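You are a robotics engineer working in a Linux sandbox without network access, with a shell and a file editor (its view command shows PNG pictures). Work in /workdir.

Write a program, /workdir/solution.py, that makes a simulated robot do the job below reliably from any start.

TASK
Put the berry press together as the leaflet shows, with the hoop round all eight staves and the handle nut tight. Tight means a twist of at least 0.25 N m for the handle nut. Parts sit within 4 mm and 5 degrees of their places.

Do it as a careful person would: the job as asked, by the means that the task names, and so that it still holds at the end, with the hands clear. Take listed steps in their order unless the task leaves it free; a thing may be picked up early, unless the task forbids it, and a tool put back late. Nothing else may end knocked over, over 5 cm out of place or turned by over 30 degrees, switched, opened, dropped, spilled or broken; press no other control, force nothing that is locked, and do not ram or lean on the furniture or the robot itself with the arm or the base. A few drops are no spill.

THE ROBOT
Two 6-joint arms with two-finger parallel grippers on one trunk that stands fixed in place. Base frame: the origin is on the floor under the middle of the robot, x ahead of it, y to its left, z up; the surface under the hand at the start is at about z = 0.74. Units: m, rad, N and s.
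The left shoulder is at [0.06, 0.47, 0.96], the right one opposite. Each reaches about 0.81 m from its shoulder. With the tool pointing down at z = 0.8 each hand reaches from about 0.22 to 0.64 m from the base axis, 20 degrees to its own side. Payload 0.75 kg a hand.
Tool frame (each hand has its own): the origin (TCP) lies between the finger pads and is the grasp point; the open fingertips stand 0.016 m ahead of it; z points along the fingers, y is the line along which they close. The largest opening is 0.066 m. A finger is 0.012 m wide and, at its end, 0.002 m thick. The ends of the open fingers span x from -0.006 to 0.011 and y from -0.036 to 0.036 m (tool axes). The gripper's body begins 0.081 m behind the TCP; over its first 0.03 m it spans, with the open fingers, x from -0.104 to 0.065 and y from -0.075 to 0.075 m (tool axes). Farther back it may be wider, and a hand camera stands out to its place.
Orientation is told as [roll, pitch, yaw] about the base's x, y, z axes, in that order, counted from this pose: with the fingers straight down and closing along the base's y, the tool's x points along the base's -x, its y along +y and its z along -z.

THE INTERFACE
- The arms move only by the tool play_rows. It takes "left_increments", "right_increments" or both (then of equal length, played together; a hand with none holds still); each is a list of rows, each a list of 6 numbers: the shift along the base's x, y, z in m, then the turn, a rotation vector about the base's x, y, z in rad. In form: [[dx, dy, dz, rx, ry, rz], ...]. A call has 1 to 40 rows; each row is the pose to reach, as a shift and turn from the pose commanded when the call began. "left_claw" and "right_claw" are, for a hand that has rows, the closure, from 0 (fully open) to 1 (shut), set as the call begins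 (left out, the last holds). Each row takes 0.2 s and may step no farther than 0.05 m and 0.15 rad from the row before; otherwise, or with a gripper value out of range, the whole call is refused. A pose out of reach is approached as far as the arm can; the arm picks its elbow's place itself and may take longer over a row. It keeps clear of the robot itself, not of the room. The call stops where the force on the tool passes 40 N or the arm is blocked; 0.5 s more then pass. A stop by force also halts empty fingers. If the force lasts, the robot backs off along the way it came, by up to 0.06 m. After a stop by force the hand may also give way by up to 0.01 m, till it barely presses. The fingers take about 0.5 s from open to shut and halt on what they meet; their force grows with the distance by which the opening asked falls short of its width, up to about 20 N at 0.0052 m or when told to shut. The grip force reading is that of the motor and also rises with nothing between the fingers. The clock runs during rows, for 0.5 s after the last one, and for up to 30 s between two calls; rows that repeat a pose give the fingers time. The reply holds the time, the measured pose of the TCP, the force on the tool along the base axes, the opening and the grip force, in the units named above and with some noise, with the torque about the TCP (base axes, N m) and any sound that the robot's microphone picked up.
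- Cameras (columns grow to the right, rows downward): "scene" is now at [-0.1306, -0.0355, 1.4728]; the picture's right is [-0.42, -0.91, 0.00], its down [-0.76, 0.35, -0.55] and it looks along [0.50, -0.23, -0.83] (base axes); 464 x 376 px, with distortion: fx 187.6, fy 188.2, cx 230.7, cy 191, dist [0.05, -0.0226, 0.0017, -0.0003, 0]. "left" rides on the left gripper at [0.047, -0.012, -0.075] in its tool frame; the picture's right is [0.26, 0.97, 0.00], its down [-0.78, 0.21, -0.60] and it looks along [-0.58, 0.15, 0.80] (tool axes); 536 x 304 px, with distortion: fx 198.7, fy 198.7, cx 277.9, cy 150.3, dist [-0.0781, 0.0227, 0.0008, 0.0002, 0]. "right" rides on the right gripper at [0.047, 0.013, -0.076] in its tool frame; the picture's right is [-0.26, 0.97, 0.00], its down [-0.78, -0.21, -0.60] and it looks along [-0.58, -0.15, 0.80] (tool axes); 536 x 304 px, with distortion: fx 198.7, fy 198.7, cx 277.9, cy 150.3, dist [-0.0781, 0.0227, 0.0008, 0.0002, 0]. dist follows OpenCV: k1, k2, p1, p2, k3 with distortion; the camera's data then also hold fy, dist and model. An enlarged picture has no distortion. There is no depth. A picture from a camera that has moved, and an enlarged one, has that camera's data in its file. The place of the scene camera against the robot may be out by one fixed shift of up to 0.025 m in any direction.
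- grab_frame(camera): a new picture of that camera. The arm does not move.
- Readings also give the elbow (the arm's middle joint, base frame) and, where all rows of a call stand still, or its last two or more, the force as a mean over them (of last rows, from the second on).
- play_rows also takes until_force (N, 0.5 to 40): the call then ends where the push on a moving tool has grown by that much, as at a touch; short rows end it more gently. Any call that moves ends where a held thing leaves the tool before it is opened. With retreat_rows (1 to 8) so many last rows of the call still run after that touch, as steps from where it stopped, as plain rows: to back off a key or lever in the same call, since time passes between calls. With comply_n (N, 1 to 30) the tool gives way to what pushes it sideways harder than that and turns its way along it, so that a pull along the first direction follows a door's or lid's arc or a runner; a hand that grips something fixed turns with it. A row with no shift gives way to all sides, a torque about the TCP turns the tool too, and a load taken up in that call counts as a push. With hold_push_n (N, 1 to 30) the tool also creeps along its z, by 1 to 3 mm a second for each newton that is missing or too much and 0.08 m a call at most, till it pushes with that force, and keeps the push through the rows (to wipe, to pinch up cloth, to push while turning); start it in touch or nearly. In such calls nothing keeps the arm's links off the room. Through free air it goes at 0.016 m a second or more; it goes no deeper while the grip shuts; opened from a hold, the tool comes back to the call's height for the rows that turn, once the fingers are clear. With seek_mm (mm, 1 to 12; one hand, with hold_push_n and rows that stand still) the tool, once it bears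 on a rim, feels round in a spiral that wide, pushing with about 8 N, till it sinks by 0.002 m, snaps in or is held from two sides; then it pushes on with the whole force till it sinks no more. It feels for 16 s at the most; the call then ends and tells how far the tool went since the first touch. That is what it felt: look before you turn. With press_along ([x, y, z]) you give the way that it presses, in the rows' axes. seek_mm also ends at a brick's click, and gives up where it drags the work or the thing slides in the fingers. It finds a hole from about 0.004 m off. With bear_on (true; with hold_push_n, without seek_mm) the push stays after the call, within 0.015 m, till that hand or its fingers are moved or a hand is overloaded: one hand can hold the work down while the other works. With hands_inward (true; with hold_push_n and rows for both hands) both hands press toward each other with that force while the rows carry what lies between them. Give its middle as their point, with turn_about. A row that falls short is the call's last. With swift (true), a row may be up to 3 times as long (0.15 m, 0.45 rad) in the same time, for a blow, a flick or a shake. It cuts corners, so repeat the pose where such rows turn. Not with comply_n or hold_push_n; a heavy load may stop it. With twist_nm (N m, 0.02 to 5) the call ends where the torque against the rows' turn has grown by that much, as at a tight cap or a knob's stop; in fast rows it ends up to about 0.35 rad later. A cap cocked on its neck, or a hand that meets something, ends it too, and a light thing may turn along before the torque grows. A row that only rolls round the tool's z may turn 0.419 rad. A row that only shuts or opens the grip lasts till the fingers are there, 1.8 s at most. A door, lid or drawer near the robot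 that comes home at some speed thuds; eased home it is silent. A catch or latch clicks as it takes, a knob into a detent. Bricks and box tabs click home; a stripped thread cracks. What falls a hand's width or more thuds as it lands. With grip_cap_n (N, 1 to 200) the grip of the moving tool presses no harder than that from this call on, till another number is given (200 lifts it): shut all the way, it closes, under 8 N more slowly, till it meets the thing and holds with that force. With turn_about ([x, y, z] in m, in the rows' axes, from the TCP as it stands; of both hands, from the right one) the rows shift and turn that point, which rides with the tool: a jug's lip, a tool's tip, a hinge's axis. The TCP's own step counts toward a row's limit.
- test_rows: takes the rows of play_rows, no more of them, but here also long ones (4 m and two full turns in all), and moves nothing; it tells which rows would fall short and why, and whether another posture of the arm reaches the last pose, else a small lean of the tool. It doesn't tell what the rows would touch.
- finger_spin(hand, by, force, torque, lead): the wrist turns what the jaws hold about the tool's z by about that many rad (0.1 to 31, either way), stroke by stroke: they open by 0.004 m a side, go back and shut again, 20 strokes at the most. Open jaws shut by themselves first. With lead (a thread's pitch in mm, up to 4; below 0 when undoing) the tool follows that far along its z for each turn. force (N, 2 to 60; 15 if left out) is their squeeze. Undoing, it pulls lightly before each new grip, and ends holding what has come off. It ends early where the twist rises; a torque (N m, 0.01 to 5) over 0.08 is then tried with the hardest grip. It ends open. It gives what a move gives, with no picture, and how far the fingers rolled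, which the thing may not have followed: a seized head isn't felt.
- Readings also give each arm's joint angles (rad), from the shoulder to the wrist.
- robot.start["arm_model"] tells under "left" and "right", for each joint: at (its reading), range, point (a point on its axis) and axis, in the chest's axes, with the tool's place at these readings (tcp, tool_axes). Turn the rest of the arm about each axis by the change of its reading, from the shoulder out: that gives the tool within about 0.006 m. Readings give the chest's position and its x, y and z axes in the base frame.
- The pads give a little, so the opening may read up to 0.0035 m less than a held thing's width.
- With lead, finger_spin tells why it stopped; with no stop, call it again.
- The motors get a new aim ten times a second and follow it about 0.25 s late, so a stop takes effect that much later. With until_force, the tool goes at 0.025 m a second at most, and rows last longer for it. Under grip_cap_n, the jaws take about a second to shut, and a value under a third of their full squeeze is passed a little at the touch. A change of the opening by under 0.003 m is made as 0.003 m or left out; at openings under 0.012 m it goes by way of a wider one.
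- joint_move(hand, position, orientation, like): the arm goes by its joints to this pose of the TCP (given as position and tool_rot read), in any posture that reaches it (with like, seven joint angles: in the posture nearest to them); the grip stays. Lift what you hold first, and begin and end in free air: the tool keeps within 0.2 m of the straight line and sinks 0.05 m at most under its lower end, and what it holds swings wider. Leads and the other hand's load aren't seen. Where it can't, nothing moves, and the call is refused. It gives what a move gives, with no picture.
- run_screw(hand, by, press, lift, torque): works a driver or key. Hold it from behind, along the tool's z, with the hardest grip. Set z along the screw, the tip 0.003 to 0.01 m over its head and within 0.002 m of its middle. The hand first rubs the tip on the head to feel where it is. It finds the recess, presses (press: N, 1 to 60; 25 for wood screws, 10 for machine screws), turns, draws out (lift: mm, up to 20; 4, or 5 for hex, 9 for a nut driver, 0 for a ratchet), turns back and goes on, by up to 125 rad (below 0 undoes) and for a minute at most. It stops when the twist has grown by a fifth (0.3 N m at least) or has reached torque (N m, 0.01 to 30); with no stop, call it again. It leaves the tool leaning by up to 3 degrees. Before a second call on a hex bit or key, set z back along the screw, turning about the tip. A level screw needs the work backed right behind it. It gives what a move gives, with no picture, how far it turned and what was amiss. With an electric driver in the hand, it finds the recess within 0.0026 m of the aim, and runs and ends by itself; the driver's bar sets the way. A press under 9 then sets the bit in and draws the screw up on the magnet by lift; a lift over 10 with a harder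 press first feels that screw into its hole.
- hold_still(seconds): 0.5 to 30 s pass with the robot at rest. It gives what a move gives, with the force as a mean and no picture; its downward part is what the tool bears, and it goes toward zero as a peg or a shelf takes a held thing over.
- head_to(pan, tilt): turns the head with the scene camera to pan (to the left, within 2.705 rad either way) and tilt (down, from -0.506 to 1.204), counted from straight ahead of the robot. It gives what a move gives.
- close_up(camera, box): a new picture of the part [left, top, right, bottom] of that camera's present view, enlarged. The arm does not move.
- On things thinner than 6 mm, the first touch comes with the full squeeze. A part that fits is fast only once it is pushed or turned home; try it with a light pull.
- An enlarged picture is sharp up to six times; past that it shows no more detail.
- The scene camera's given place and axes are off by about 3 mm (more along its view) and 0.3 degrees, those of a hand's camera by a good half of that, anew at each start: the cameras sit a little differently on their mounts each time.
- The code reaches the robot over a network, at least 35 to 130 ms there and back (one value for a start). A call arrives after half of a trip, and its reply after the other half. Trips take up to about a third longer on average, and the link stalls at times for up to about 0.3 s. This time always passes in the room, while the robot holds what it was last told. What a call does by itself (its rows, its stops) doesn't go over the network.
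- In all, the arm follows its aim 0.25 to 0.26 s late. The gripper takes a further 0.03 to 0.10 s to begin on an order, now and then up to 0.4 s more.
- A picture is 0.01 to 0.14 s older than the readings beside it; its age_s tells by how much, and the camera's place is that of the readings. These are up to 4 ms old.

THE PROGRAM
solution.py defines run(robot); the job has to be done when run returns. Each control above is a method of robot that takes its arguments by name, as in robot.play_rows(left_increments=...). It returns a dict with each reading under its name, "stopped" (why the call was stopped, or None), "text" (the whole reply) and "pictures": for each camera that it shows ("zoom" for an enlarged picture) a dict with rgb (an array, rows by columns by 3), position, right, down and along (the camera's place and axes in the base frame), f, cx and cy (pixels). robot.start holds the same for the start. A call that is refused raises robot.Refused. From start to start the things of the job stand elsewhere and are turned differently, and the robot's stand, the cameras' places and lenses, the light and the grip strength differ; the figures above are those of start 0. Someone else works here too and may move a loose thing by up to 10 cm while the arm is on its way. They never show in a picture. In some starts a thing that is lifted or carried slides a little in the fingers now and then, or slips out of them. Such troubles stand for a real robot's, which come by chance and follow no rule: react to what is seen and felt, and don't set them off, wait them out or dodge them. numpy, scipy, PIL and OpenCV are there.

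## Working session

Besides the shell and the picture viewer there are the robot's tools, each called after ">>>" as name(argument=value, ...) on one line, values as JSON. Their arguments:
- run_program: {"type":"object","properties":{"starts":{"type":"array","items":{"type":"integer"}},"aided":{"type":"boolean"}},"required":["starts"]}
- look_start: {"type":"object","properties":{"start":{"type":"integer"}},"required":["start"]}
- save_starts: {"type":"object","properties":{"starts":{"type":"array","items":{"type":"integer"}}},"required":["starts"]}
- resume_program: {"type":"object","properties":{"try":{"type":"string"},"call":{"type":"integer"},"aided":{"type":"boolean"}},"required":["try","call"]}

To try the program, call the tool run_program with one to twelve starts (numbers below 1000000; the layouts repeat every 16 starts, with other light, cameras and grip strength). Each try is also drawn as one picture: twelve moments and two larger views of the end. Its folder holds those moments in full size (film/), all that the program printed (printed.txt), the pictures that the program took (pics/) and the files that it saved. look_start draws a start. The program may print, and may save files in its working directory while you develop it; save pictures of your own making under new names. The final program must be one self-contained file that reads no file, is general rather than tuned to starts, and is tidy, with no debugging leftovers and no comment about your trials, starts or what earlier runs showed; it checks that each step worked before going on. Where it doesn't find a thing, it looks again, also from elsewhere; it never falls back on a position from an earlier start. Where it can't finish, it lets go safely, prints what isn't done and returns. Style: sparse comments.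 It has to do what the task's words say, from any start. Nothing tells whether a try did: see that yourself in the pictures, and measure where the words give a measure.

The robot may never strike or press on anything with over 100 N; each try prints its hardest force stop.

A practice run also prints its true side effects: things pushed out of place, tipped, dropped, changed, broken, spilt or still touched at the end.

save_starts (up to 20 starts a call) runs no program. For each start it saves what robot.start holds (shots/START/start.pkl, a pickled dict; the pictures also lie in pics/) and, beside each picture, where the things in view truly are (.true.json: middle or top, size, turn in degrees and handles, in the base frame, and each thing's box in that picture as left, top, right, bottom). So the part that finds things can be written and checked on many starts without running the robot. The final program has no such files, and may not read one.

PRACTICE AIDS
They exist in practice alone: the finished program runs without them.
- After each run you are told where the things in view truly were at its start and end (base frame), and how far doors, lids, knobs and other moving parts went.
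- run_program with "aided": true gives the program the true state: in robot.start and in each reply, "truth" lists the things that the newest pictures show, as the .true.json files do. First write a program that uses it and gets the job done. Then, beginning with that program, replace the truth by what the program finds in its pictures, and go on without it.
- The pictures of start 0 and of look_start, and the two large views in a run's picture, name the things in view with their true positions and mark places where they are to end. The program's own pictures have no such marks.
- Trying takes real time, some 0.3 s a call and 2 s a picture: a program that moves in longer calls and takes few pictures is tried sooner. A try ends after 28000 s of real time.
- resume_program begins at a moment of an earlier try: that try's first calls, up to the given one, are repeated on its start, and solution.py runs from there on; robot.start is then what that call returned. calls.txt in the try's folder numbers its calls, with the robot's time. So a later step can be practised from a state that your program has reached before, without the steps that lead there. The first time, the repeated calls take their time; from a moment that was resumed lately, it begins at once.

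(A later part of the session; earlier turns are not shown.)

```bash
cd /workdir; ls; wc -l src/*.py dev/*.py dev/*.sh
```

```text
__pycache__
dev
pics
runs
shots
solution.py
src
start0
tab.py
   248 src/a_geom.py
   171 src/b_see.py
   163 src/c_find.py
   152 src/d_arm.py
   165 src/e_plan.py
   260 src/f_hand.py
   504 src/g_job.py
    16 dev/an1.py
     7 dev/an10.py
    38 dev/an2.py
    15 dev/an3.py
    23 dev/an4.py
    10 dev/an5.py
     7 dev/an6.py
    19 dev/an7.py
     8 dev/an8.py
    15 dev/an9.py
    32 dev/basefit.py
    26 dev/basefit2.py
    10 dev/col.py
    47 dev/col2.py
    15 dev/dims.py
    40 dev/dims2.py
    21 dev/e1.py
    19 dev/e2.py
    42 dev/e3.py
    36 dev/e4.py
    20 dev/e5.py
     5 dev/ed.py
    49 dev/fing.py
   100 dev/geo_base.py
    40 dev/geo_base2.py
    40 dev/lib.py
    14 dev/load.py
    11 dev/m1.py
    33 dev/m2.py
    31 dev/m3.py
    41 dev/m4.py
    12 dev/m5.py
    15 dev/mkworld.py
    16 dev/mont.py
    42 dev/shapefit.py
    10 dev/t1.py
    16 dev/t2.py
     8 dev/t3.py
    24 dev/t4.py
    15 dev/t_cal.py
    15 dev/t_map.py
    38 dev/t_plan.py
    21 dev/t_pock.py
    23 dev/t_survey.py
    78 dev/xlib.py
   144 dev/zdev.py
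     8 dev/build.sh
     3 dev/lg.sh
  2981 total
```

```bash
cd /workdir; cat src/a_geom.py src/b_see.py
```

```text
"""Assembles the berry press: looks, picks, carries and fits each part in the leaflet's order."""
import itertools

import cv2
import numpy as np
from scipy import ndimage
from scipy.optimize import least_squares
from scipy.spatial import ConvexHull
from scipy.spatial.transform import Rotation

MM, DEG = 1e-3, np.pi / 180
TABLE = 0.74
X, Y, Z = np.eye(3)


class Trouble(Exception):
    """A step did not work as planned."""


# ---------------------------------------------------------------- poses

def norm(v):
    return np.linalg.norm(v, axis=-1)


def unit(v):
    return v / np.maximum(norm(v)[..., None], 1e-15)


def dot(a, b):
    return (a * b).sum(-1)


def wrap(a, period=2 * np.pi):
    return (a + period / 2) % period - period / 2


def skew(v):
    return np.cross(np.eye(3), v[..., None, :])


def rot(vector):
    K, angle = skew(unit(vector)), norm(vector)[..., None, None]
    return np.eye(3) + np.sin(angle) * K + (1 - np.cos(angle)) * (K @ K)


def rotvec(R):
    return Rotation.from_matrix(R[..., :3, :3].reshape(-1, 3, 3)).as_rotvec().reshape(R.shape[:-2] + (3,))


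def pose(p=(0, 0, 0), R=None):
    p, R = np.asarray(p, float), np.eye(3) if R is None else R
    T = np.zeros(np.broadcast_shapes(p.shape[:-1], R.shape[:-2]) + (4, 4))
    T[..., :3, :3], T[..., :3, 3], T[..., 3, 3] = R, p, 1
    return T


def spin(axis, angle):
    return pose(R=rot(np.multiply.outer(angle, axis)))


def inv(T):
    return np.linalg.inv(T)


def apply(T, points):
    return points @ np.swapaxes(T[..., :3, :3], -1, -2) + T[..., None, :3, 3]


def nudged(T, x):
    """T shifted by x[:3] and turned about its origin by x[3:], in the outer axes."""
    return pose(T[..., :3, 3] + x[..., :3], rot(x[..., 3:]) @ T[..., :3, :3])


def offset(T, ref):
    """The inverse of nudged."""
    return np.concatenate([T[..., :3, 3] - ref[..., :3, 3], rotvec(T @ inv(ref))], -1)


def raised(T, height):
    return pose(Z * height) @ T


def heading(T):
    return np.arctan2(T[..., 1, 0], T[..., 0, 0])


# ---------------------------------------------------------------- shapes (sizes in mm)

def slab(x0, x1, y0, y1, z0, z1):
    return np.array(list(itertools.product((x0, x1), (y0, y1), (z0, z1))), float)


def box(x, y, z0, z1):
    return slab(-x, x, -y, y, z0, z1)


def circle(r, z, n=None):
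    n = n or 8 * int(2.5 + r / 12)
    a = (np.arange(n) + 0.5) * 2 * np.pi / n
    return np.c_[r * np.cos(a), r * np.sin(a), np.full(n, z)]


def drum(r, z0, z1):
    return np.r_[circle(r, z0), circle(r, z1)]


def ball(r, centre):
    return np.vstack([circle(r * np.cos(a), r * np.sin(a), 16) for a in np.linspace(-1.4, 1.4, 9)]) + centre


def around(points, n):
    return [apply(spin(Z, k * 2 * np.pi / n), points) for k in range(n)]


class Shape:
    """A union of convex pieces, with points sampled along its edges and bores."""

    def __init__(self, pieces, bores=(), step=3 * MM):
        self.pieces = [p * MM for p in pieces]
        self.planes, rows = [], []
        for corners in self.pieces:
            hull = ConvexHull(corners)
            faces = hull.equations
            self.planes.append(np.unique(faces.round(7), axis=0))
            for i, k in np.argwhere(hull.neighbors > np.arange(len(faces))[:, None]):
                n1, n2 = faces[i, :3], faces[hull.neighbors[i, k], :3]
                if n1 @ n2 < 0.9999:
                    a, b = corners[np.delete(hull.simplices[i], k)]
                    n = max(1, round(norm(b - a) / step))
                    rows += [np.r_[a + (b - a) * (m + 0.5) / n, unit(b - a), n1, n2] for m in range(n)]
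        for r, z, side in bores:
            for p in circle(r * MM, z * MM, max(20, int(6.3 * r * MM / step))):
                inward = -unit(p * [1, 1, 0])
                rows.append(np.r_[p, np.cross(Z, inward), side * Z, unit(inward - 3 * side * Z)])
        rows = np.array(rows)
        rows = rows[self.distance(rows[:, :3]) > -0.2 * MM]
        self.points, self.tangents, self.n1, self.n2 = np.split(rows, 4, axis=1)
        corners = np.vstack(self.pieces)
        self.corners = corners[ConvexHull(corners).vertices]
        self.centre = (corners.min(0) + corners.max(0)) / 2
        self.radius = norm(corners - self.centre).max()

    def distance(self, points):
        """Signed distance, a little short near corners."""
        return np.min([(points @ f[:, :3].T + f[:, 3]).max(-1) for f in self.planes], axis=0)

    def hides(self, eye, points, grow=0.0):
        """Which of the lines from the eye to the points pass through the shape."""
        hit = np.zeros(len(points), bool)
        for f in self.planes:
            a, b = f[:, :3] @ eye + f[:, 3] - grow, (points - eye) @ f[:, :3].T
            t = -a / np.where(np.abs(b) < 1e-12, 1e-12, b)
            hit |= np.where(b < 0, t, 0).max(1).clip(0) < np.where(b >= 0, t, 1).min(1).clip(None, 1)
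        return hit

    def edges(self, eye):
        """Visible edge points, their outward directions, and which lie on the outline or border a face."""
        ray = unit(eye - self.points)
        d1, d2 = dot(self.n1, ray), dot(self.n2, ray)
        smooth = dot(self.n1, self.n2) > 0.9
        keep = np.where(smooth, d1 * d2 < 0, np.maximum(d1, d2) > 0.03)
        keep[keep] = ~self.hides(eye, self.points[keep], -0.15 * MM)
        points, ray, n1, n2 = self.points[keep], ray[keep], self.n1[keep], self.n2[keep]
        first = (d1[keep] > 0) & ((d2[keep] <= 0) | (n1[:, 2] >= n2[:, 2]))
        face, other = np.where(first[:, None], n1, n2), np.where(first[:, None], n2, n1)
        out = unit(np.cross(self.tangents[keep], ray))
        out *= np.sign(dot(out, other - face * dot(face, other)[:, None]) + 1e-9)[:, None]
        mean = n1 + n2
        out = np.where(smooth[keep, None], unit(mean - ray * dot(mean, ray)[:, None]), out)
        outline = ~self.hides(eye, points + out * 1.5 * MM - ray * 0.3)
        return points, out, outline, face


def stave_shape():
    return Shape([box(6, 18.5, 0, 80), np.r_[box(3, 16.5, 79, 96), box(1.2, 16.5, 100, 100)]])


def turned_shape(r, height, hub=None, plate=None, bore=8.4):
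    pieces = [drum(r, 0, plate), drum(hub, plate - 1, height)] if hub else [drum(r, 0, height)]
    return Shape(pieces, [(bore, height, 1), (bore, 0, -1)], step=(2 + r / 40) * MM)


def hoop_shape(inner=62, outer=68, lug=6, reach=95.5, low=1, high=15):
    t = np.tan(np.pi / 8)
    side = np.array([(r, s * r * t, z) for r in (inner, outer) for s in (-1, 1) for z in (0, 16)])
    return Shape(around(side, 8) + around(slab(outer - 1, reach, -lug, lug, low, high), 2), step=5 * MM)


def nut_shape(hub=18, arm=5, knob=7.9, at=39.2, level=14.3, bore=8.4):
    bar = drum(arm, -at, at)[:, [2, 0, 1]] + Z * level
    return Shape([drum(hub, 0, 24), bar, ball(knob, (at, 0, level)), ball(knob, (-at, 0, level))],
                 [(bore, 24, 1), (bore, 0, -1)], step=2.5 * MM)


def base_shape():
    return Shape([drum(97.5, 32.2, 50.3), slab(-116.7, -90, -15.2, 15.2, 27.3, 37.3)]
                 + around(slab(47, 69, -22.3, 22.3, 48, 56), 8) + around(slab(60, 112, -14, 14, 0, 3.5), 3),
                 [(91.3, 50.3, 1)], step=6 * MM)


def finger_shape(side):
    wrist = slab(-22.5, 22, 6, 25.5, -42.5, -42.5)
    heel = np.r_[slab(-22.5, 27.8, 6, 26.6, -45.8, -57.8)]
    pieces = [np.r_[slab(-2, 9, 0, 2.1, 16, 16), wrist], np.r_[wrist, heel], slab(-22, 21, 6, 26.6, -57.8, -81)]
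    return Shape([p * [1, side, 1] for p in pieces], step=6 * MM)


class Kind:
    """A sort of thing: its shape, colour, and the ways it can rest on the table (turn, period of yaw)."""

    def __init__(self, name, shape, colour=None, count=0, rests=()):
        self.name, self.shape, self.colour, self.count = name, shape, colour, count
        self.rests = []
        for turn, period in rests:
            R = rot(turn)
            low = (shape.corners @ R.T)[:, 2].min()
            self.rests.append((pose(-(R @ shape.centre) * [1, 1, 0] - Z * low, R), period))


class Thing:
    def __init__(self, kind, T, rest=0, score=0.0):
        self.kind, self.T, self.rest = kind, T, rest
        self.score, self.shown, self.rise = score, 1.0, 0.0

    @property
    def centre(self):
        return self.T[:3, :3] @ self.kind.shape.centre + self.T[:3, 3]

    def distance(self, points):
        return self.kind.shape.distance(apply(inv(self.T), points))


UP, ON_SIDE, OVER = 0 * X, Y * np.pi / 2, X * np.pi
STAVE = Kind("stave", stave_shape(), "wood", 8, [(UP, np.pi), (ON_SIDE, 2 * np.pi), (X * np.pi / 2, 2 * np.pi)])
SLEEVE = Kind("sleeve", turned_shape(17, 70), "wood", 1, [(UP, 0), (ON_SIDE, np.pi)])
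DISC = Kind("pressing disc", turned_shape(48, 28, 22, 11.5), "wood", 1, [(UP, 0), (OVER, 0)])
SPACER = Kind("spacer", turned_shape(27, 18), "walnut", 2, [(UP, 0)])
HEAD = Kind("thrust head", turned_shape(28, 16, 18, 8.5), "red", 1, [(UP, 0), (OVER, 0)])
RING = Kind("brass ring", turned_shape(16, 8), "brass", 1, [(UP, 0)])
HOOP = Kind("hoop", hoop_shape(), "iron", 1, [(UP, np.pi)])
NUT = Kind("handle nut", nut_shape(), "iron", 1, [(UP, np.pi)])
PARTS = (STAVE, SLEEVE, DISC, SPACER, HEAD, RING, HOOP, NUT)
RACK = Kind("rack", Shape([box(63, 99.3, 0, 28.7), box(66, 113.4, 0, 4.4)], step=8 * MM), "green", 1, [(UP, np.pi)])
PEG = Kind("peg", Shape([drum(13.5, 0, 5.5), drum(6, 4, 12.5)]), "green", 1, [(UP, 0)])
BASE = Kind("base", base_shape(), "red")
SCREW = Kind("screw", Shape([np.r_[drum(8, 50, 202), circle(5, 210, 16)]], step=6 * MM))
FINGERS = [Kind("finger", finger_shape(side), "iron") for side in (1, -1)]


# ---------------------------------------------------------------- seeing

def ramp(v, low, high):
    return np.clip((v - low) / (high - low), 0, 1)


# Memberships from brightness l and log(R/G), log(G/B), each counted from the table's own.
COLOURS = {
    "wood": lambda l, a, b: ramp(b + 0.3 * (l - 0.55).clip(0) * (b > 0), 0.06, 0.13) * ramp(a, 0.48, 0.38),
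    "walnut": lambda l, a, b: ramp(a, 0.1, 0.17) * ramp(a, 0.5, 0.4) * ramp(b, -0.03, 0.03) * ramp(b, 0.24, 0.18) * ramp(l, 0.45, 0.2),
    "brass": lambda l, a, b: ramp(b - 0.6 * a - 0.12 * l.clip(-1, 0.4), 0.13, 0.22),
    "red": lambda l, a, b: ramp(a, 0.25, 0.42) * ramp(b, 0.12, 0.04),
    "iron": lambda l, a, b: ramp(-a - b, 0.11, 0.2) * ramp(l, 0.45, 0.15) * ramp(b - a, 0.09, 0.04),
    "green": lambda l, a, b: ramp(b - a, 0.03, 0.08) * ramp(a, -0.1, -0.16),
    "white": lambda l, a, b: ramp(l, 0.25, 0.4) * ramp(a + b, -0.1, -0.16),
    "table": lambda l, a, b: ramp(np.hypot(a, b), 0.16, 0.1) * ramp(l, 0.65, 0.5),
}


class View:
    """An undistorted picture, the pose it was taken from and the things known to be in the way."""

    def __init__(self, rgb, T, f, centre, blockers=(), tint=None):
        self.T, self.f, self.centre, self.blockers = T, f, np.array(centre, float), list(blockers)
        self.size = np.array(rgb.shape[1::-1])
        self.rgb = cv2.GaussianBlur(rgb.astype(np.float32), (0, 0), 0.7) + 6
        soft = np.array(cv2.split(cv2.GaussianBlur(self.rgb - 6, (0, 0), 0.9)))
        r, g, b = np.log(soft + 4) + 0.55 * (soft / 255) ** 5  # undoes the camera's flattening of highlights
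        self.features = np.array([(r + g + b) / 3, r - g, g - b])
        self.tint = self.table_tint(tint)
        self.features -= self.tint[:, None, None]
        self.maps = {}

    @property
    def eye(self):
        return self.T[:3, 3]

    def table_tint(self, known):
        grid = np.stack(np.meshgrid(*(np.arange(2, n, 5) for n in self.size)), -1).reshape(-1, 2)
        spots = self.on_plane(grid, TABLE)
        grid = grid[(np.abs(spots[:, :2] - [0.48, -0.22]) < [0.26, 0.62]).all(1) & (self.mask(self.blockers)[grid[:, 1], grid[:, 0]] == 0)]
        found = self.features[:, grid[:, 1], grid[:, 0]].T
        tint = np.array([4.5, 0.16, 0.22]) if known is None else known
        for width in (0.2, 0.14, 0.1, 0.07) if known is None else (0.08, 0.06):
            near = norm(found[:, 1:] - tint[1:]) < width
            if near.sum() > 150:
                tint = np.median(found[near], axis=0)
        return tint.astype(np.float32)

    def colour(self, name):
        if name not in self.maps:
            self.maps[name] = COLOURS[name](*self.features).astype(np.float32)
        return self.maps[name]

    def project(self, points):
        local = (points - self.eye) @ self.T[:3, :3]
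        return local[..., :2] / local[..., 2:].clip(0.003) * self.f + self.centre

    def on_plane(self, pixels, z):
        rays = np.c_[(pixels - self.centre) / self.f, np.ones(len(pixels))] @ self.T[:3, :3].T
        return self.eye + rays * ((z - self.eye[2]) / rays[:, 2:].clip(None, -1e-3))

    def scale(self, points):
        return self.f / ((points - self.eye) @ self.T[:3, 2]).clip(0.003)

    def holds(self, pixels, margin=3):
        return ((pixels > margin) & (pixels < self.size - 1 - margin)).all(-1)

    def at(self, image, pixels, outside=0):
        u = np.rint(pixels.clip(0, self.size - 1)).astype(int)
        return np.where(self.holds(pixels, 0), image[u[..., 1], u[..., 0]], outside)

    def mask(self, things, grow=0):
        mask = np.zeros(self.size[::-1], np.uint8)
        for thing in things:
            for piece in thing.kind.shape.pieces:
                u = self.project(apply(thing.T, piece)).clip(-8000, 8000)
                cv2.fillConvexPoly(mask, cv2.convexHull((u * 8).astype(np.int32)), 1, shift=3)
        return cv2.dilate(mask, np.ones((2 * grow + 1,) * 2, np.uint8))

    def unhidden(self, points, others, grow=1.5 * MM):
        free = self.holds(self.project(points))
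        for other in others:
            rays, to = unit(points - self.eye), other.centre - self.eye
            test = free & (norm(np.cross(rays, to)) < other.kind.shape.radius + grow)
            if test.any():
                back = inv(other.T)
                ends = apply(back, points[test] - rays[test] * 2 * grow)
                free[test] = ~other.kind.shape.hides(apply(back, self.eye)[0], ends, grow)
        return free


def match_edges(view, thing, reach, others):
    """For each visible model edge point, the likeliest picture edge along its normal."""
    R = thing.T[:3, :3]
    points, out, outline, face = thing.kind.shape.edges(apply(inv(thing.T), view.eye)[0])
    points, out, top = apply(thing.T, points), out @ R.T, face @ R[2] > 0.7
    keep = view.unhidden(points, others + view.blockers)
    if keep.sum() < 4:
        return None
    points, out, outline, top = points[keep], out[keep], outline[keep], top[keep]
    u, scale = view.project(points), view.scale(points)
    normal = unit(view.project(points + out * 1e-4) - u)
    sigma = (reach * scale).clip(1.2)
    step = np.clip(np.median(sigma) / 7, 0.5, 3)
    span, side = max(1, round(1.1 / step)), max(1, round(2.6 / step))
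    n = int(2.3 * min(sigma.max(), 2 * np.median(sigma)) / step) + side + span
    s = np.arange(-n, n + 1) * step
    line = (u[:, None] + normal[:, None] * s[:, None]).astype(np.float32)

    def across(image, k):
        values = cv2.remap(image, line, None, cv2.INTER_LINEAR, borderMode=cv2.BORDER_REPLICATE)
        return np.roll(values, k, 1), np.roll(values, -k, 1)

    inner, outer = across(view.rgb, span)
    change = 2 * (outer - inner) / (outer + inner)
    light = change.mean(2)
    strength = np.sqrt(light ** 2 + 6 * ((change - light[..., None]) ** 2).sum(2))
    before, after = np.roll(strength, 1, 1), np.roll(strength, -1, 1)
    peak = (strength > before) & (strength >= after) & (np.abs(s) < (n - side - 0.5) * step)
    fitting = np.where(top[:, None], np.where(light < 0, 0.9, 0.2), 0.6)
    if thing.kind.colour:
        inner, outer = across(view.colour(thing.kind.colour), side)
        fitting = np.where(outline[:, None], 0.12 + 0.88 * inner * (1 - 0.6 * outer), fitting)
    merit = peak * ramp(strength, 0.03, 0.3) * fitting
    best = (merit * np.exp(-0.5 * (s / sigma[:, None]) ** 2)).argmax(1)
    pick = np.arange(len(u)), best
    curve = (before + after - 2 * strength)[pick].clip(None, -1e-6)
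    shift = s[best] + step * (0.5 * (before - after)[pick] / curve).clip(-0.5, 0.5)
    plane = unit(np.cross(np.c_[u + normal * shift[:, None] - view.centre, np.full(len(u), view.f)],
                          np.c_[-normal[:, 1], normal[:, 0], 0 * shift])) @ view.T[:3, :3].T
    noise = np.hypot(0.25 * MM, 0.5 / scale)
    return points, plane, dot(plane, view.eye - points), merit[pick], noise, outline


def prior(shift, turn, frame=np.eye(4), pivot=np.zeros(3)):
    """Information on a motion about a pivot, from spreads (mm, degrees) in a frame's axes."""
    A = np.kron(np.eye(2), frame[:3, :3].T)
    A[:3, 3:] = A[:3, :3] @ skew(pivot - frame[:3, 3])
    return A.T @ np.diag(np.r_[np.broadcast_to(shift, 3) * MM, np.broadcast_to(turn, 3) * DEG] ** -2.0) @ A


class Fit:
    """Moves things as one body, about the first one's centre, until their edges meet those in the views."""

    def __init__(self, views, things, belief, reaches, others=()):
        self.pivot, self.x = things[0].centre, np.zeros(6)
        self.info, self.support, self.seen = np.zeros((6, 6)), 0.0, 0
        for reach in np.array(reaches) * MM:
            moved = [Thing(t.kind, self.motion @ t.T) for t in things]
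            found = [match_edges(view, t, reach, [m for m in moved if m is not t] + list(others)) for view in views for t in moved]
            found = [f for f in found if f]
            if not found:
                return
            points, plane, gap, merit, noise, outline = (np.concatenate(c) for c in zip(*found))
            J = np.c_[plane, np.cross(points - self.pivot - self.x[:3], plane)]
            tolerance, dx = np.hypot(reach / 2.5, noise), np.zeros(6)
            for _ in range(4):
                weight = merit / (1 + ((gap - J @ dx) / tolerance) ** 2) / tolerance ** 2 / 4
                self.info = (J.T * weight) @ J
                dx = np.linalg.solve(self.info + belief, J.T @ (weight * gap) - belief @ self.x)
            self.x = self.x + dx
        good = ramp(merit, 0.1, 0.4) * ramp(np.abs(gap - J @ dx) / noise, 3.2, 1.6)
        share = np.where(outline, 1, 0.4)
        self.support, self.seen = good @ share / share.sum(), len(good)

    @property
    def motion(self):
        return pose(self.pivot + self.x[:3], rot(self.x[3:])) @ pose(-self.pivot)
```

```bash
cd /workdir; cat src/c_find.py src/d_arm.py
```

```text
ZONE = np.array([[0.18, -0.98], [0.84, 0.6]])
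ON_TABLE = prior([8, 8, 1.5], [0.3, 0.3, 15])


def in_zone(points):
    return ((points[..., :2] > ZONE[0]) & (points[..., :2] < ZONE[1])).all(-1)


def mosaic(pictures):
    """Joins enlarged pictures from one place into a single one: rgb, focal length, centre."""
    f = max(p["f"] for p in pictures)
    frames = np.array([(np.array([[0, 0], p["rgb"].shape[1::-1]]) - [p["cx"], p["cy"]]) * f / p["f"] for p in pictures])
    centre = -frames[:, 0].min(0)
    rgb = np.zeros((*(frames[:, 1].max(0) + centre).astype(int)[::-1], 3), np.uint8)
    for p, frame in zip(pictures, frames):
        move = np.c_[np.eye(2) * f / p["f"], frame[0] + centre]
        tile = cv2.warpAffine(np.ascontiguousarray(p["rgb"]), move, rgb.shape[1::-1], flags=cv2.INTER_CUBIC)
        shown = cv2.erode(tile.max(2), np.ones((7, 7))) > 0
        both = shown & (rgb[..., 1] > 30)
        gain = np.median(rgb[both, 1] / (tile[both, 1] + 0.1)) if both.any() else 1
        rgb[shown] = (tile[shown] * gain).clip(0, 255)
    return rgb, f, centre


def blobs(view, found, least, height=0.02):
    """Pixel lists of the patches that are at least so large (m2), largest first."""
    n, labels, stats, middles = cv2.connectedComponentsWithStats(found.astype(np.uint8))
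    spots = view.on_plane(middles, TABLE + height)
    area = stats[:, 4] / view.scale(spots) ** 2
    order = [k for k in np.argsort(-area) if k and area[k] > least and in_zone(spots[k])]
    return [cv2.findNonZero((labels == k).astype(np.uint8)).reshape(-1, 2) for k in order]


def laid(kind, T, rest):
    """The thing resting on the table that comes nearest to a pose."""
    R = T[:3, :3] @ kind.rests[rest][0][:3, :3].T
    middle = apply(T, kind.shape.centre)[0]
    return Thing(kind, pose(np.r_[middle[:2], TABLE], rot(Z * np.arctan2(R[1, 0] - R[0, 1], R[0, 0] + R[1, 1]))) @ kind.rests[rest][0], rest)


def settle(view, thing, others, reaches=(3, 2, 1.3, 0.8), belief=ON_TABLE):
    """Refits a thing that rests on the table and scores how well the picture bears it out."""
    fit = Fit([view], [thing], belief, reaches, others=others)
    T = fit.motion @ thing.T
    new = Thing(thing.kind, T, thing.rest)
    points, out, outline, _ = thing.kind.shape.edges(apply(inv(T), view.eye)[0])
    inside = apply(T, (points - out * 2.2 * MM)[outline])
    shown = view.unhidden(apply(T, points[outline]), others + view.blockers)
    if shown.sum() >= 8:
        new.score = fit.support * view.at(view.colour(thing.kind.colour), view.project(inside[shown])).mean() ** 0.5
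    new.shown = shown.mean()
    flat = laid(thing.kind, T, thing.rest)
    new.T, new.rise = flat.T, (new.centre - flat.centre)[2]
    return new


def guesses(view, kind, pixels, unknown):
    """Resting poses of a kind that would cover a patch of its colour."""
    colour = view.colour(kind.colour)
    inner, outer = np.where(unknown, 0.6, colour), np.where(unknown, 0.3, colour)
    hull = np.zeros(colour.shape, np.uint8)
    cv2.fillConvexPoly(hull, cv2.convexHull(pixels), 1)
    cell = 3 * MM if kind.shape.radius < 0.1 else 5 * MM
    pixels = cv2.findNonZero(hull).reshape(-1, 2)
    pixels = pixels[::max(1, len(pixels) // 20000)]
    for index, (rest, period) in enumerate(kind.rests):
        spots = view.on_plane(pixels, TABLE + apply(rest, kind.shape.centre)[0, 2])[:, :2]
        spots = np.unique(np.rint(spots[in_zone(spots)] / cell) @ [1, 1j])
        if not 0 < len(spots) < 20000:
            continue
        spots = np.c_[spots.real * cell, spots.imag * cell, np.full(len(spots), TABLE)]
        middle, ranked = spots.mean(0), []
        for yaw in np.arange(0, period or 0.1, (7.5 if kind.shape.radius > 0.08 else 15) * DEG):
            T = spin(Z, yaw) @ rest
            points, out, outline, _ = kind.shape.edges(apply(inv(T), view.eye - middle)[0])
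            pick = np.flatnonzero(outline)[::max(1, outline.sum() // 36)]
            points, out = apply(T, points[pick]), out[pick] @ T[:3, :3].T

            def cover(image, where, depth, stride=1):
                return view.at(image, view.project(where[:, None] + (points - out * depth * MM)[::stride]), 0.45).mean(1)

            near = spots[np.argsort(-cover(inner, spots, 3, 4) + 0.4 * cover(outer, spots, -4, 4))[:40]]
            score = (cover(inner, near, 1.5) + cover(inner, near, 4.5)) / 2 - 0.5 * cover(outer, near, -2.5)
            ranked.append(Thing(kind, pose(near[score.argmax()]) @ T, index, score.max()))
        ranked.sort(key=lambda t: -t.score)
        chosen = []
        for t in ranked:
            if len(chosen) < 3 and t.score > max(0.45, ranked[0].score - 0.12):
                if all(norm(offset(t.T, c.T) * [1, 1, 1, 0.03, 0.03, 0.03]) > 0.013 for c in chosen):
                    chosen.append(t)
        yield from chosen


def overlap(a, b):
    if norm(a.centre - b.centre) > a.kind.shape.radius + b.kind.shape.radius:
        return False
    depth = -min(b.distance(apply(a.T, a.kind.shape.points)).min(), a.distance(apply(b.T, b.kind.shape.points)).min())
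    return depth > (12 if RACK in (a.kind, b.kind) else 4) * MM


def discover(view, kinds, known):
    """Explains the coloured patches that the known things leave over; later finds may account for hidden halves."""
    found = []
    for name in ("wood", "walnut", "red", "brass", "green", "iron", "wood", "walnut"):
        spent = np.zeros(view.size[::-1], bool)
        solid = cv2.morphologyEx((view.colour(name) > 0.5).astype(np.uint8), cv2.MORPH_OPEN, np.ones((3, 3))) > 0
        for _ in range(24 * any(k.colour == name for k in kinds)):
            others = known + found
            unknown = view.mask(others + view.blockers, 2) > 0
            patches = blobs(view, solid & ~unknown & ~spent, 2.2e-4)
            if not patches:
                break
            fresh = solid & ~unknown
            best, merit = None, 0
            for kind in (k for k in kinds if k.colour == name):
                for guess in guesses(view, kind, patches[0], unknown):
                    thing = settle(view, guess, others)
                    if thing.score > max(0.45, merit - 0.25) and thing.shown > 0.25 and not any(overlap(thing, o) for o in others):
                        mask = view.mask([thing]) > 0
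                        new = (mask & fresh).sum() / max(1, mask.sum())
                        worth = thing.score + 0.25 * new - 0.1 * (thing.T[2, 2] < -0.5)
                        if new > 0.2 and worth > merit:
                            best, merit = thing, worth
            if best:
                found.append(best)
            else:
                spent[patches[0][:, 1], patches[0][:, 0]] = True
    return [settle(view, t, [o for o in known + found if o is not t], (2, 1.3, 0.8)) for t in found]


def press_at(T):
    return [Thing(BASE, T), Thing(SCREW, T)]


def find_base(view):
    """The base's pose as this view has it, height and tilt included."""
    for pixels in blobs(view, cv2.morphologyEx((view.colour("red") > 0.5).astype(np.uint8), cv2.MORPH_OPEN, np.ones((3, 3))), 8e-3, 0.05):
        spots = view.on_plane(cv2.convexHull(pixels).reshape(-1, 2), TABLE + 0.043)[:, :2]
        moments = cv2.moments((spots / MM).astype(np.float32))
        tries = []
        for yaw in np.arange(0, 360, 20) * DEG:
            T = pose([moments["m10"] / moments["m00"] * MM, moments["m01"] / moments["m00"] * MM, TABLE], rot(Z * yaw))
            fit = Fit([view], press_at(T), prior([20, 20, 10], [0.3, 0.3, 15]), (9, 6, 4, 2.5, 1.5, 1, 0.7))
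            tries.append((fit.seen * (fit.support - 0.3), fit.support, fit.motion @ T))
        _, support, T = max(tries, key=lambda t: t[0])
        if support > 0.4:
            return T


def find_leaflet(view, base):
    """The space that the leaflet's stand may take up: all that its white hides of the table."""
    grid = np.mgrid[0.3:0.86:0.004, base[1, 3] - 0.5:base[1, 3] + 0.45:0.004].transpose(1, 2, 0)
    white = view.at(view.colour("white") * (view.mask(press_at(base), 3) == 0), view.project(np.dstack([grid, np.full(grid.shape[:2], TABLE)])))
    white = ndimage.binary_opening(ndimage.binary_closing(white > 0.5, np.ones((3, 3))), np.ones((3, 3)))
    labels, n = ndimage.label(white)
    sizes = np.bincount(labels.ravel())[1:]
    if n and sizes.max() > 150:
        flat = grid[labels == sizes.argmax() + 1]
        flat = flat[ConvexHull(flat).vertices] / MM
        prism = np.vstack([np.c_[flat, np.full(len(flat), z)] for z in (0, 300)])
        return Thing(Kind("leaflet", Shape([prism], step=0.05)), pose(Z * TABLE))


# ---------------------------------------------------------------- the arms

LOW = np.array([-2.2, -1.7, 0.45, -2.9, 0.22, -3.0])
HIGH = np.array([2.2, 1.19, 2.7, 2.9, 2.13, 3.0])
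EASE = np.array([0.3, 0.15, 0.6, 1.4, 0.3, 0.4])
PLAY = np.array([5.5, 10.5, 8, 3, 2, 5]) * 1e-3  # how far friction lets each joint trail its aim
DOWN = np.diag([-1.0, 1, -1])
TIP = np.array([3.5, 0, 16]) * MM
DECK_EDGE = np.array([0.174, 0, 0.834])
HAND_CORE = np.array([(0, 0, -190), (0, 0, -145), (0, 42, -95), (0, -42, -95), (28, 0, -90), (-75, 0, -120), (0, 28, -40), (0, -28, -40), (0, 0, 4)]) * MM

GRIPPER = Kind("gripper", Shape([box(29, 79, -115, -77), slab(25, 72, -33, 33, -109, -66), slab(-114, -25, -30, 30, -154, -92),
                                 box(39, 44, -239, -111)], step=0.1))
FOREARM = Kind("forearm", Shape([drum(40, -40, 320)], step=0.1))


def skin(shape, step):
    """Points spread over a shape's surface."""
    points = []
    for corners in shape.pieces:
        for triangle in corners[ConvexHull(corners).simplices]:
            n = int(2 * norm(triangle - np.roll(triangle, 1, 0)).max() / step) + 1
            points.append(np.array([(i, j, n - i - j) for i in range(n + 1) for j in range(n + 1 - i)]) @ triangle / n)
    points = np.vstack([shape.corners] + points)
    return points[np.unique(np.rint(points / step), axis=0, return_index=True)[1]]


FINGER_SKIN, GRIPPER_SKIN, FOREARM_SKIN = (skin(k.shape, s * MM) for k, s in ((FINGERS[0], 5), (GRIPPER, 13), (FOREARM, 20)))


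def hand_points(gap):
    finger = FINGER_SKIN + Y * gap / 2
    return np.vstack([finger, finger * [1, -1, 1], GRIPPER_SKIN])


class Arm:
    """An arm's geometry as its motors read it, and the errors of that reading."""

    def __init__(self, name):
        self.name = name
        self.shoulder = np.array([0.06, 0.47 if name == "left" else -0.47, 0.96])
        self.shift, self.bias = np.zeros(3), np.zeros(6)
        self.park = self.inverse(pose(self.shoulder * [0, 1.06, 0] + [0.29, 0, 1.15], DOWN))

    def links(self, q):
        forearm = pose(self.shoulder) @ spin(Z, q[..., 0]) @ spin(Y, q[..., 1]) @ pose([0.06, 0, 0.3]) @ spin(Y, q[..., 2])
        return forearm, forearm @ pose(Z * 0.3) @ spin(Z, q[..., 3]) @ spin(Y, q[..., 4]) @ spin(Z, q[..., 5]) @ pose(Z * 0.2)

    def forward(self, q):
        return self.links(q)[1]

    def inverse(self, T):
        x, y, z = np.moveaxis(T[..., :3, 3] - 0.2 * T[..., :3, 2] - self.shoulder, -1, 0)
        pan, out, upper = np.arctan2(y, x), np.hypot(x, y), np.hypot(0.06, 0.3)
        reach = np.hypot(out, z)
        lean = np.arctan2(out, z) - np.arccos(((upper ** 2 + reach ** 2 - 0.09) / (2 * upper * reach)).clip(-1, 1))
        lift, fore = lean - np.arctan2(0.06, 0.3), np.arctan2(out - upper * np.sin(lean), z - upper * np.cos(lean))
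        M = (spin(Y, -fore) @ spin(Z, -pan) @ T)[..., :3, :3]
        return np.stack([pan, lift, wrap(fore - lift), np.arctan2(M[..., 1, 2], M[..., 0, 2]), np.arccos(M[..., 2, 2].clip(-1, 1)),
                         np.arctan2(M[..., 2, 1], -M[..., 2, 0])], -1)

    def strain(self, q, leeway=0.0):
        """How awkward postures are; infinite out of reach or too near the robot's own deck."""
        out = 0.06 * np.cos(q[..., 1]) + 0.3 * (np.sin(q[..., 1]) + np.sin(q[..., 1] + q[..., 2]))
        room = np.concatenate([np.minimum(q - LOW, HIGH - q) / EASE, (out[..., None] - 0.16) / 0.08, np.ones_like(q[..., :1])], -1)
        able = (room > -leeway).all(-1)
        over = (apply(self.forward(q[able]), HAND_CORE) - DECK_EDGE)[..., ::2]
        room[able, -1:] = (norm(over.clip(0)).min(-1, keepdims=True) - 0.048) / 0.018
        return np.where((room > -leeway).all(-1), (1 - room).clip(0) ** 2 @ [3, 3, 7, 3, 4, 3, 3, 3], np.inf)

    def tool_at(self, q):
        return pose(self.shift) @ self.forward(q + self.bias)

    def joints(self, T):
        return self.inverse(pose(-self.shift) @ T) - self.bias

    def body(self, q, carried):
        """Points on the forearm and the given ones, which ride on the tool."""
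        forearm, tool = (pose(self.shift) @ T for T in self.links(q + self.bias))
        return np.concatenate([apply(forearm, FOREARM_SKIN), apply(tool, carried)], -2)


class Terrain:
    """The table as a height map, grown by a series of margins (mm)."""

    CORNER = np.array([0.05, -1.05, TABLE])
    MARGINS = np.array([0, 1, 2, 3, 5, 7, 10, 14, 20, 28])

    def __init__(self, things):
        height = np.full((900, 1800), -99, np.int16)
        pieces = [(apply(t.T, p) - self.CORNER) / MM for t in things for p in t.kind.shape.pieces]
        for piece in sorted(pieces, key=lambda p: p[:, 2].max()):
            cv2.fillConvexPoly(height, cv2.convexHull(np.rint(piece[:, 1::-1]).astype(np.int32)), round(piece[:, 2].max()))
        levels = []
        for margin in range(self.MARGINS[-1] + 1):
            if margin in self.MARGINS:
                levels.append(height)
            height = cv2.dilate(height, cv2.getStructuringElement(cv2.MORPH_RECT if margin % 2 else cv2.MORPH_CROSS, (3, 3)))
        self.levels = np.stack(levels, -1)

    def clearance(self, points):
        """For each set of points, its distance (mm) from the things; none if it touches the table."""
        p = ((points - self.CORNER) / MM).reshape(-1, 3)
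        i, j = np.rint(p[:, :2]).astype(int).clip(0, [899, 1799]).T
        near = p[:, 2] < self.levels[i, j, -1] + self.MARGINS[-1]
        clear = np.where(p[:, 2] < 1, 0.0, self.MARGINS[-1])
        above = p[near, 2:] - self.levels[i[near], j[near]]
        clear[near] = np.minimum(clear[near], np.maximum(above, np.r_[0, self.MARGINS[:-1]]).min(1))
        return clear.reshape(points.shape[:-1]).min(-1)


def route(arm, start, goal, carried, terrain):
    """Postures, one for each row, that lead over the things and slow down near them."""

    def lookouts(q):
        T = arm.tool_at(q)
        inward = unit((arm.shoulder - T[:3, 3]) * [1, 1, 0])
        found = arm.joints(pose([Z * up + inward * back for up in (0.03, 0.07, 0.11, 0.16) for back in (0, up / 2)]) @ T)
        return [q] + list(found[np.isfinite(arm.strain(found)) & (np.abs(found - q).max(1) < 1.2)])

    def leg(a, b):
        key = a.tobytes() + b.tobytes()
        if key not in legs:
            qs = np.linspace(a, b, int(np.abs((b - a) * [0.6, 0.6, 0.5, 0.25, 0.25, 0.12]).sum() / 0.025) + 2)
            T, points = arm.tool_at(qs), arm.body(qs, carried)
            clear, low = terrain.clearance(points), points[..., 2].min(1) - TABLE
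            clear = np.minimum(clear[1:], clear[:-1])
            step = offset(T[1:], T[:-1])
            rows = np.maximum(norm(step[:, :3]) / 0.04, norm(step[:, 3:]) / 0.125) * (1 + 3 * ramp(clear, 26, 4))
            risk = 12 * ramp(clear, 10, 0) ** 2 * rows + 500 * norm(step[:, :2]) * ramp(low[1:], 0.125, 0.07)
            blocked = (clear < 1) & (norm(T[1:, :3, 3] - first) > 0.04)
            legs[key] = qs[1:], rows, (rows + risk).sum() + (np.inf if blocked.any() else 0)
        return legs[key]

    legs, first, best, least = {}, arm.tool_at(start)[:3, 3], None, np.inf
    ends = sorted(((leg(start, a)[2] + leg(b, goal)[2], i, j, a, b) for i, a in enumerate(lookouts(start))
                   for j, b in enumerate(lookouts(goal))), key=lambda end: end[:3])
    for middle in ([], [arm.park]):
        for cost, _, _, a, b in ends:
            stops = [a, *middle, b]
            if cost + np.abs(np.diff(stops, axis=0)).max(1).sum() * 7 < least:
                cost += sum(leg(p, q)[2] for p, q in itertools.pairwise(stops))
                if cost < least:
                    best, least = [start, *stops, goal], cost
    if best is None:
        raise Trouble("no free way for the arm")
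    parts = [leg(p, q) for p, q in itertools.pairwise(best)]
    qs, clock = np.vstack([start] + [p[0] for p in parts]), np.r_[0, np.cumsum(np.concatenate([p[1] for p in parts]))]
    ticks = np.linspace(0, clock[-1], int(clock[-1]) + 2)[1:]
    return np.array([np.interp(ticks, clock, joint) for joint in qs.T]).T
```

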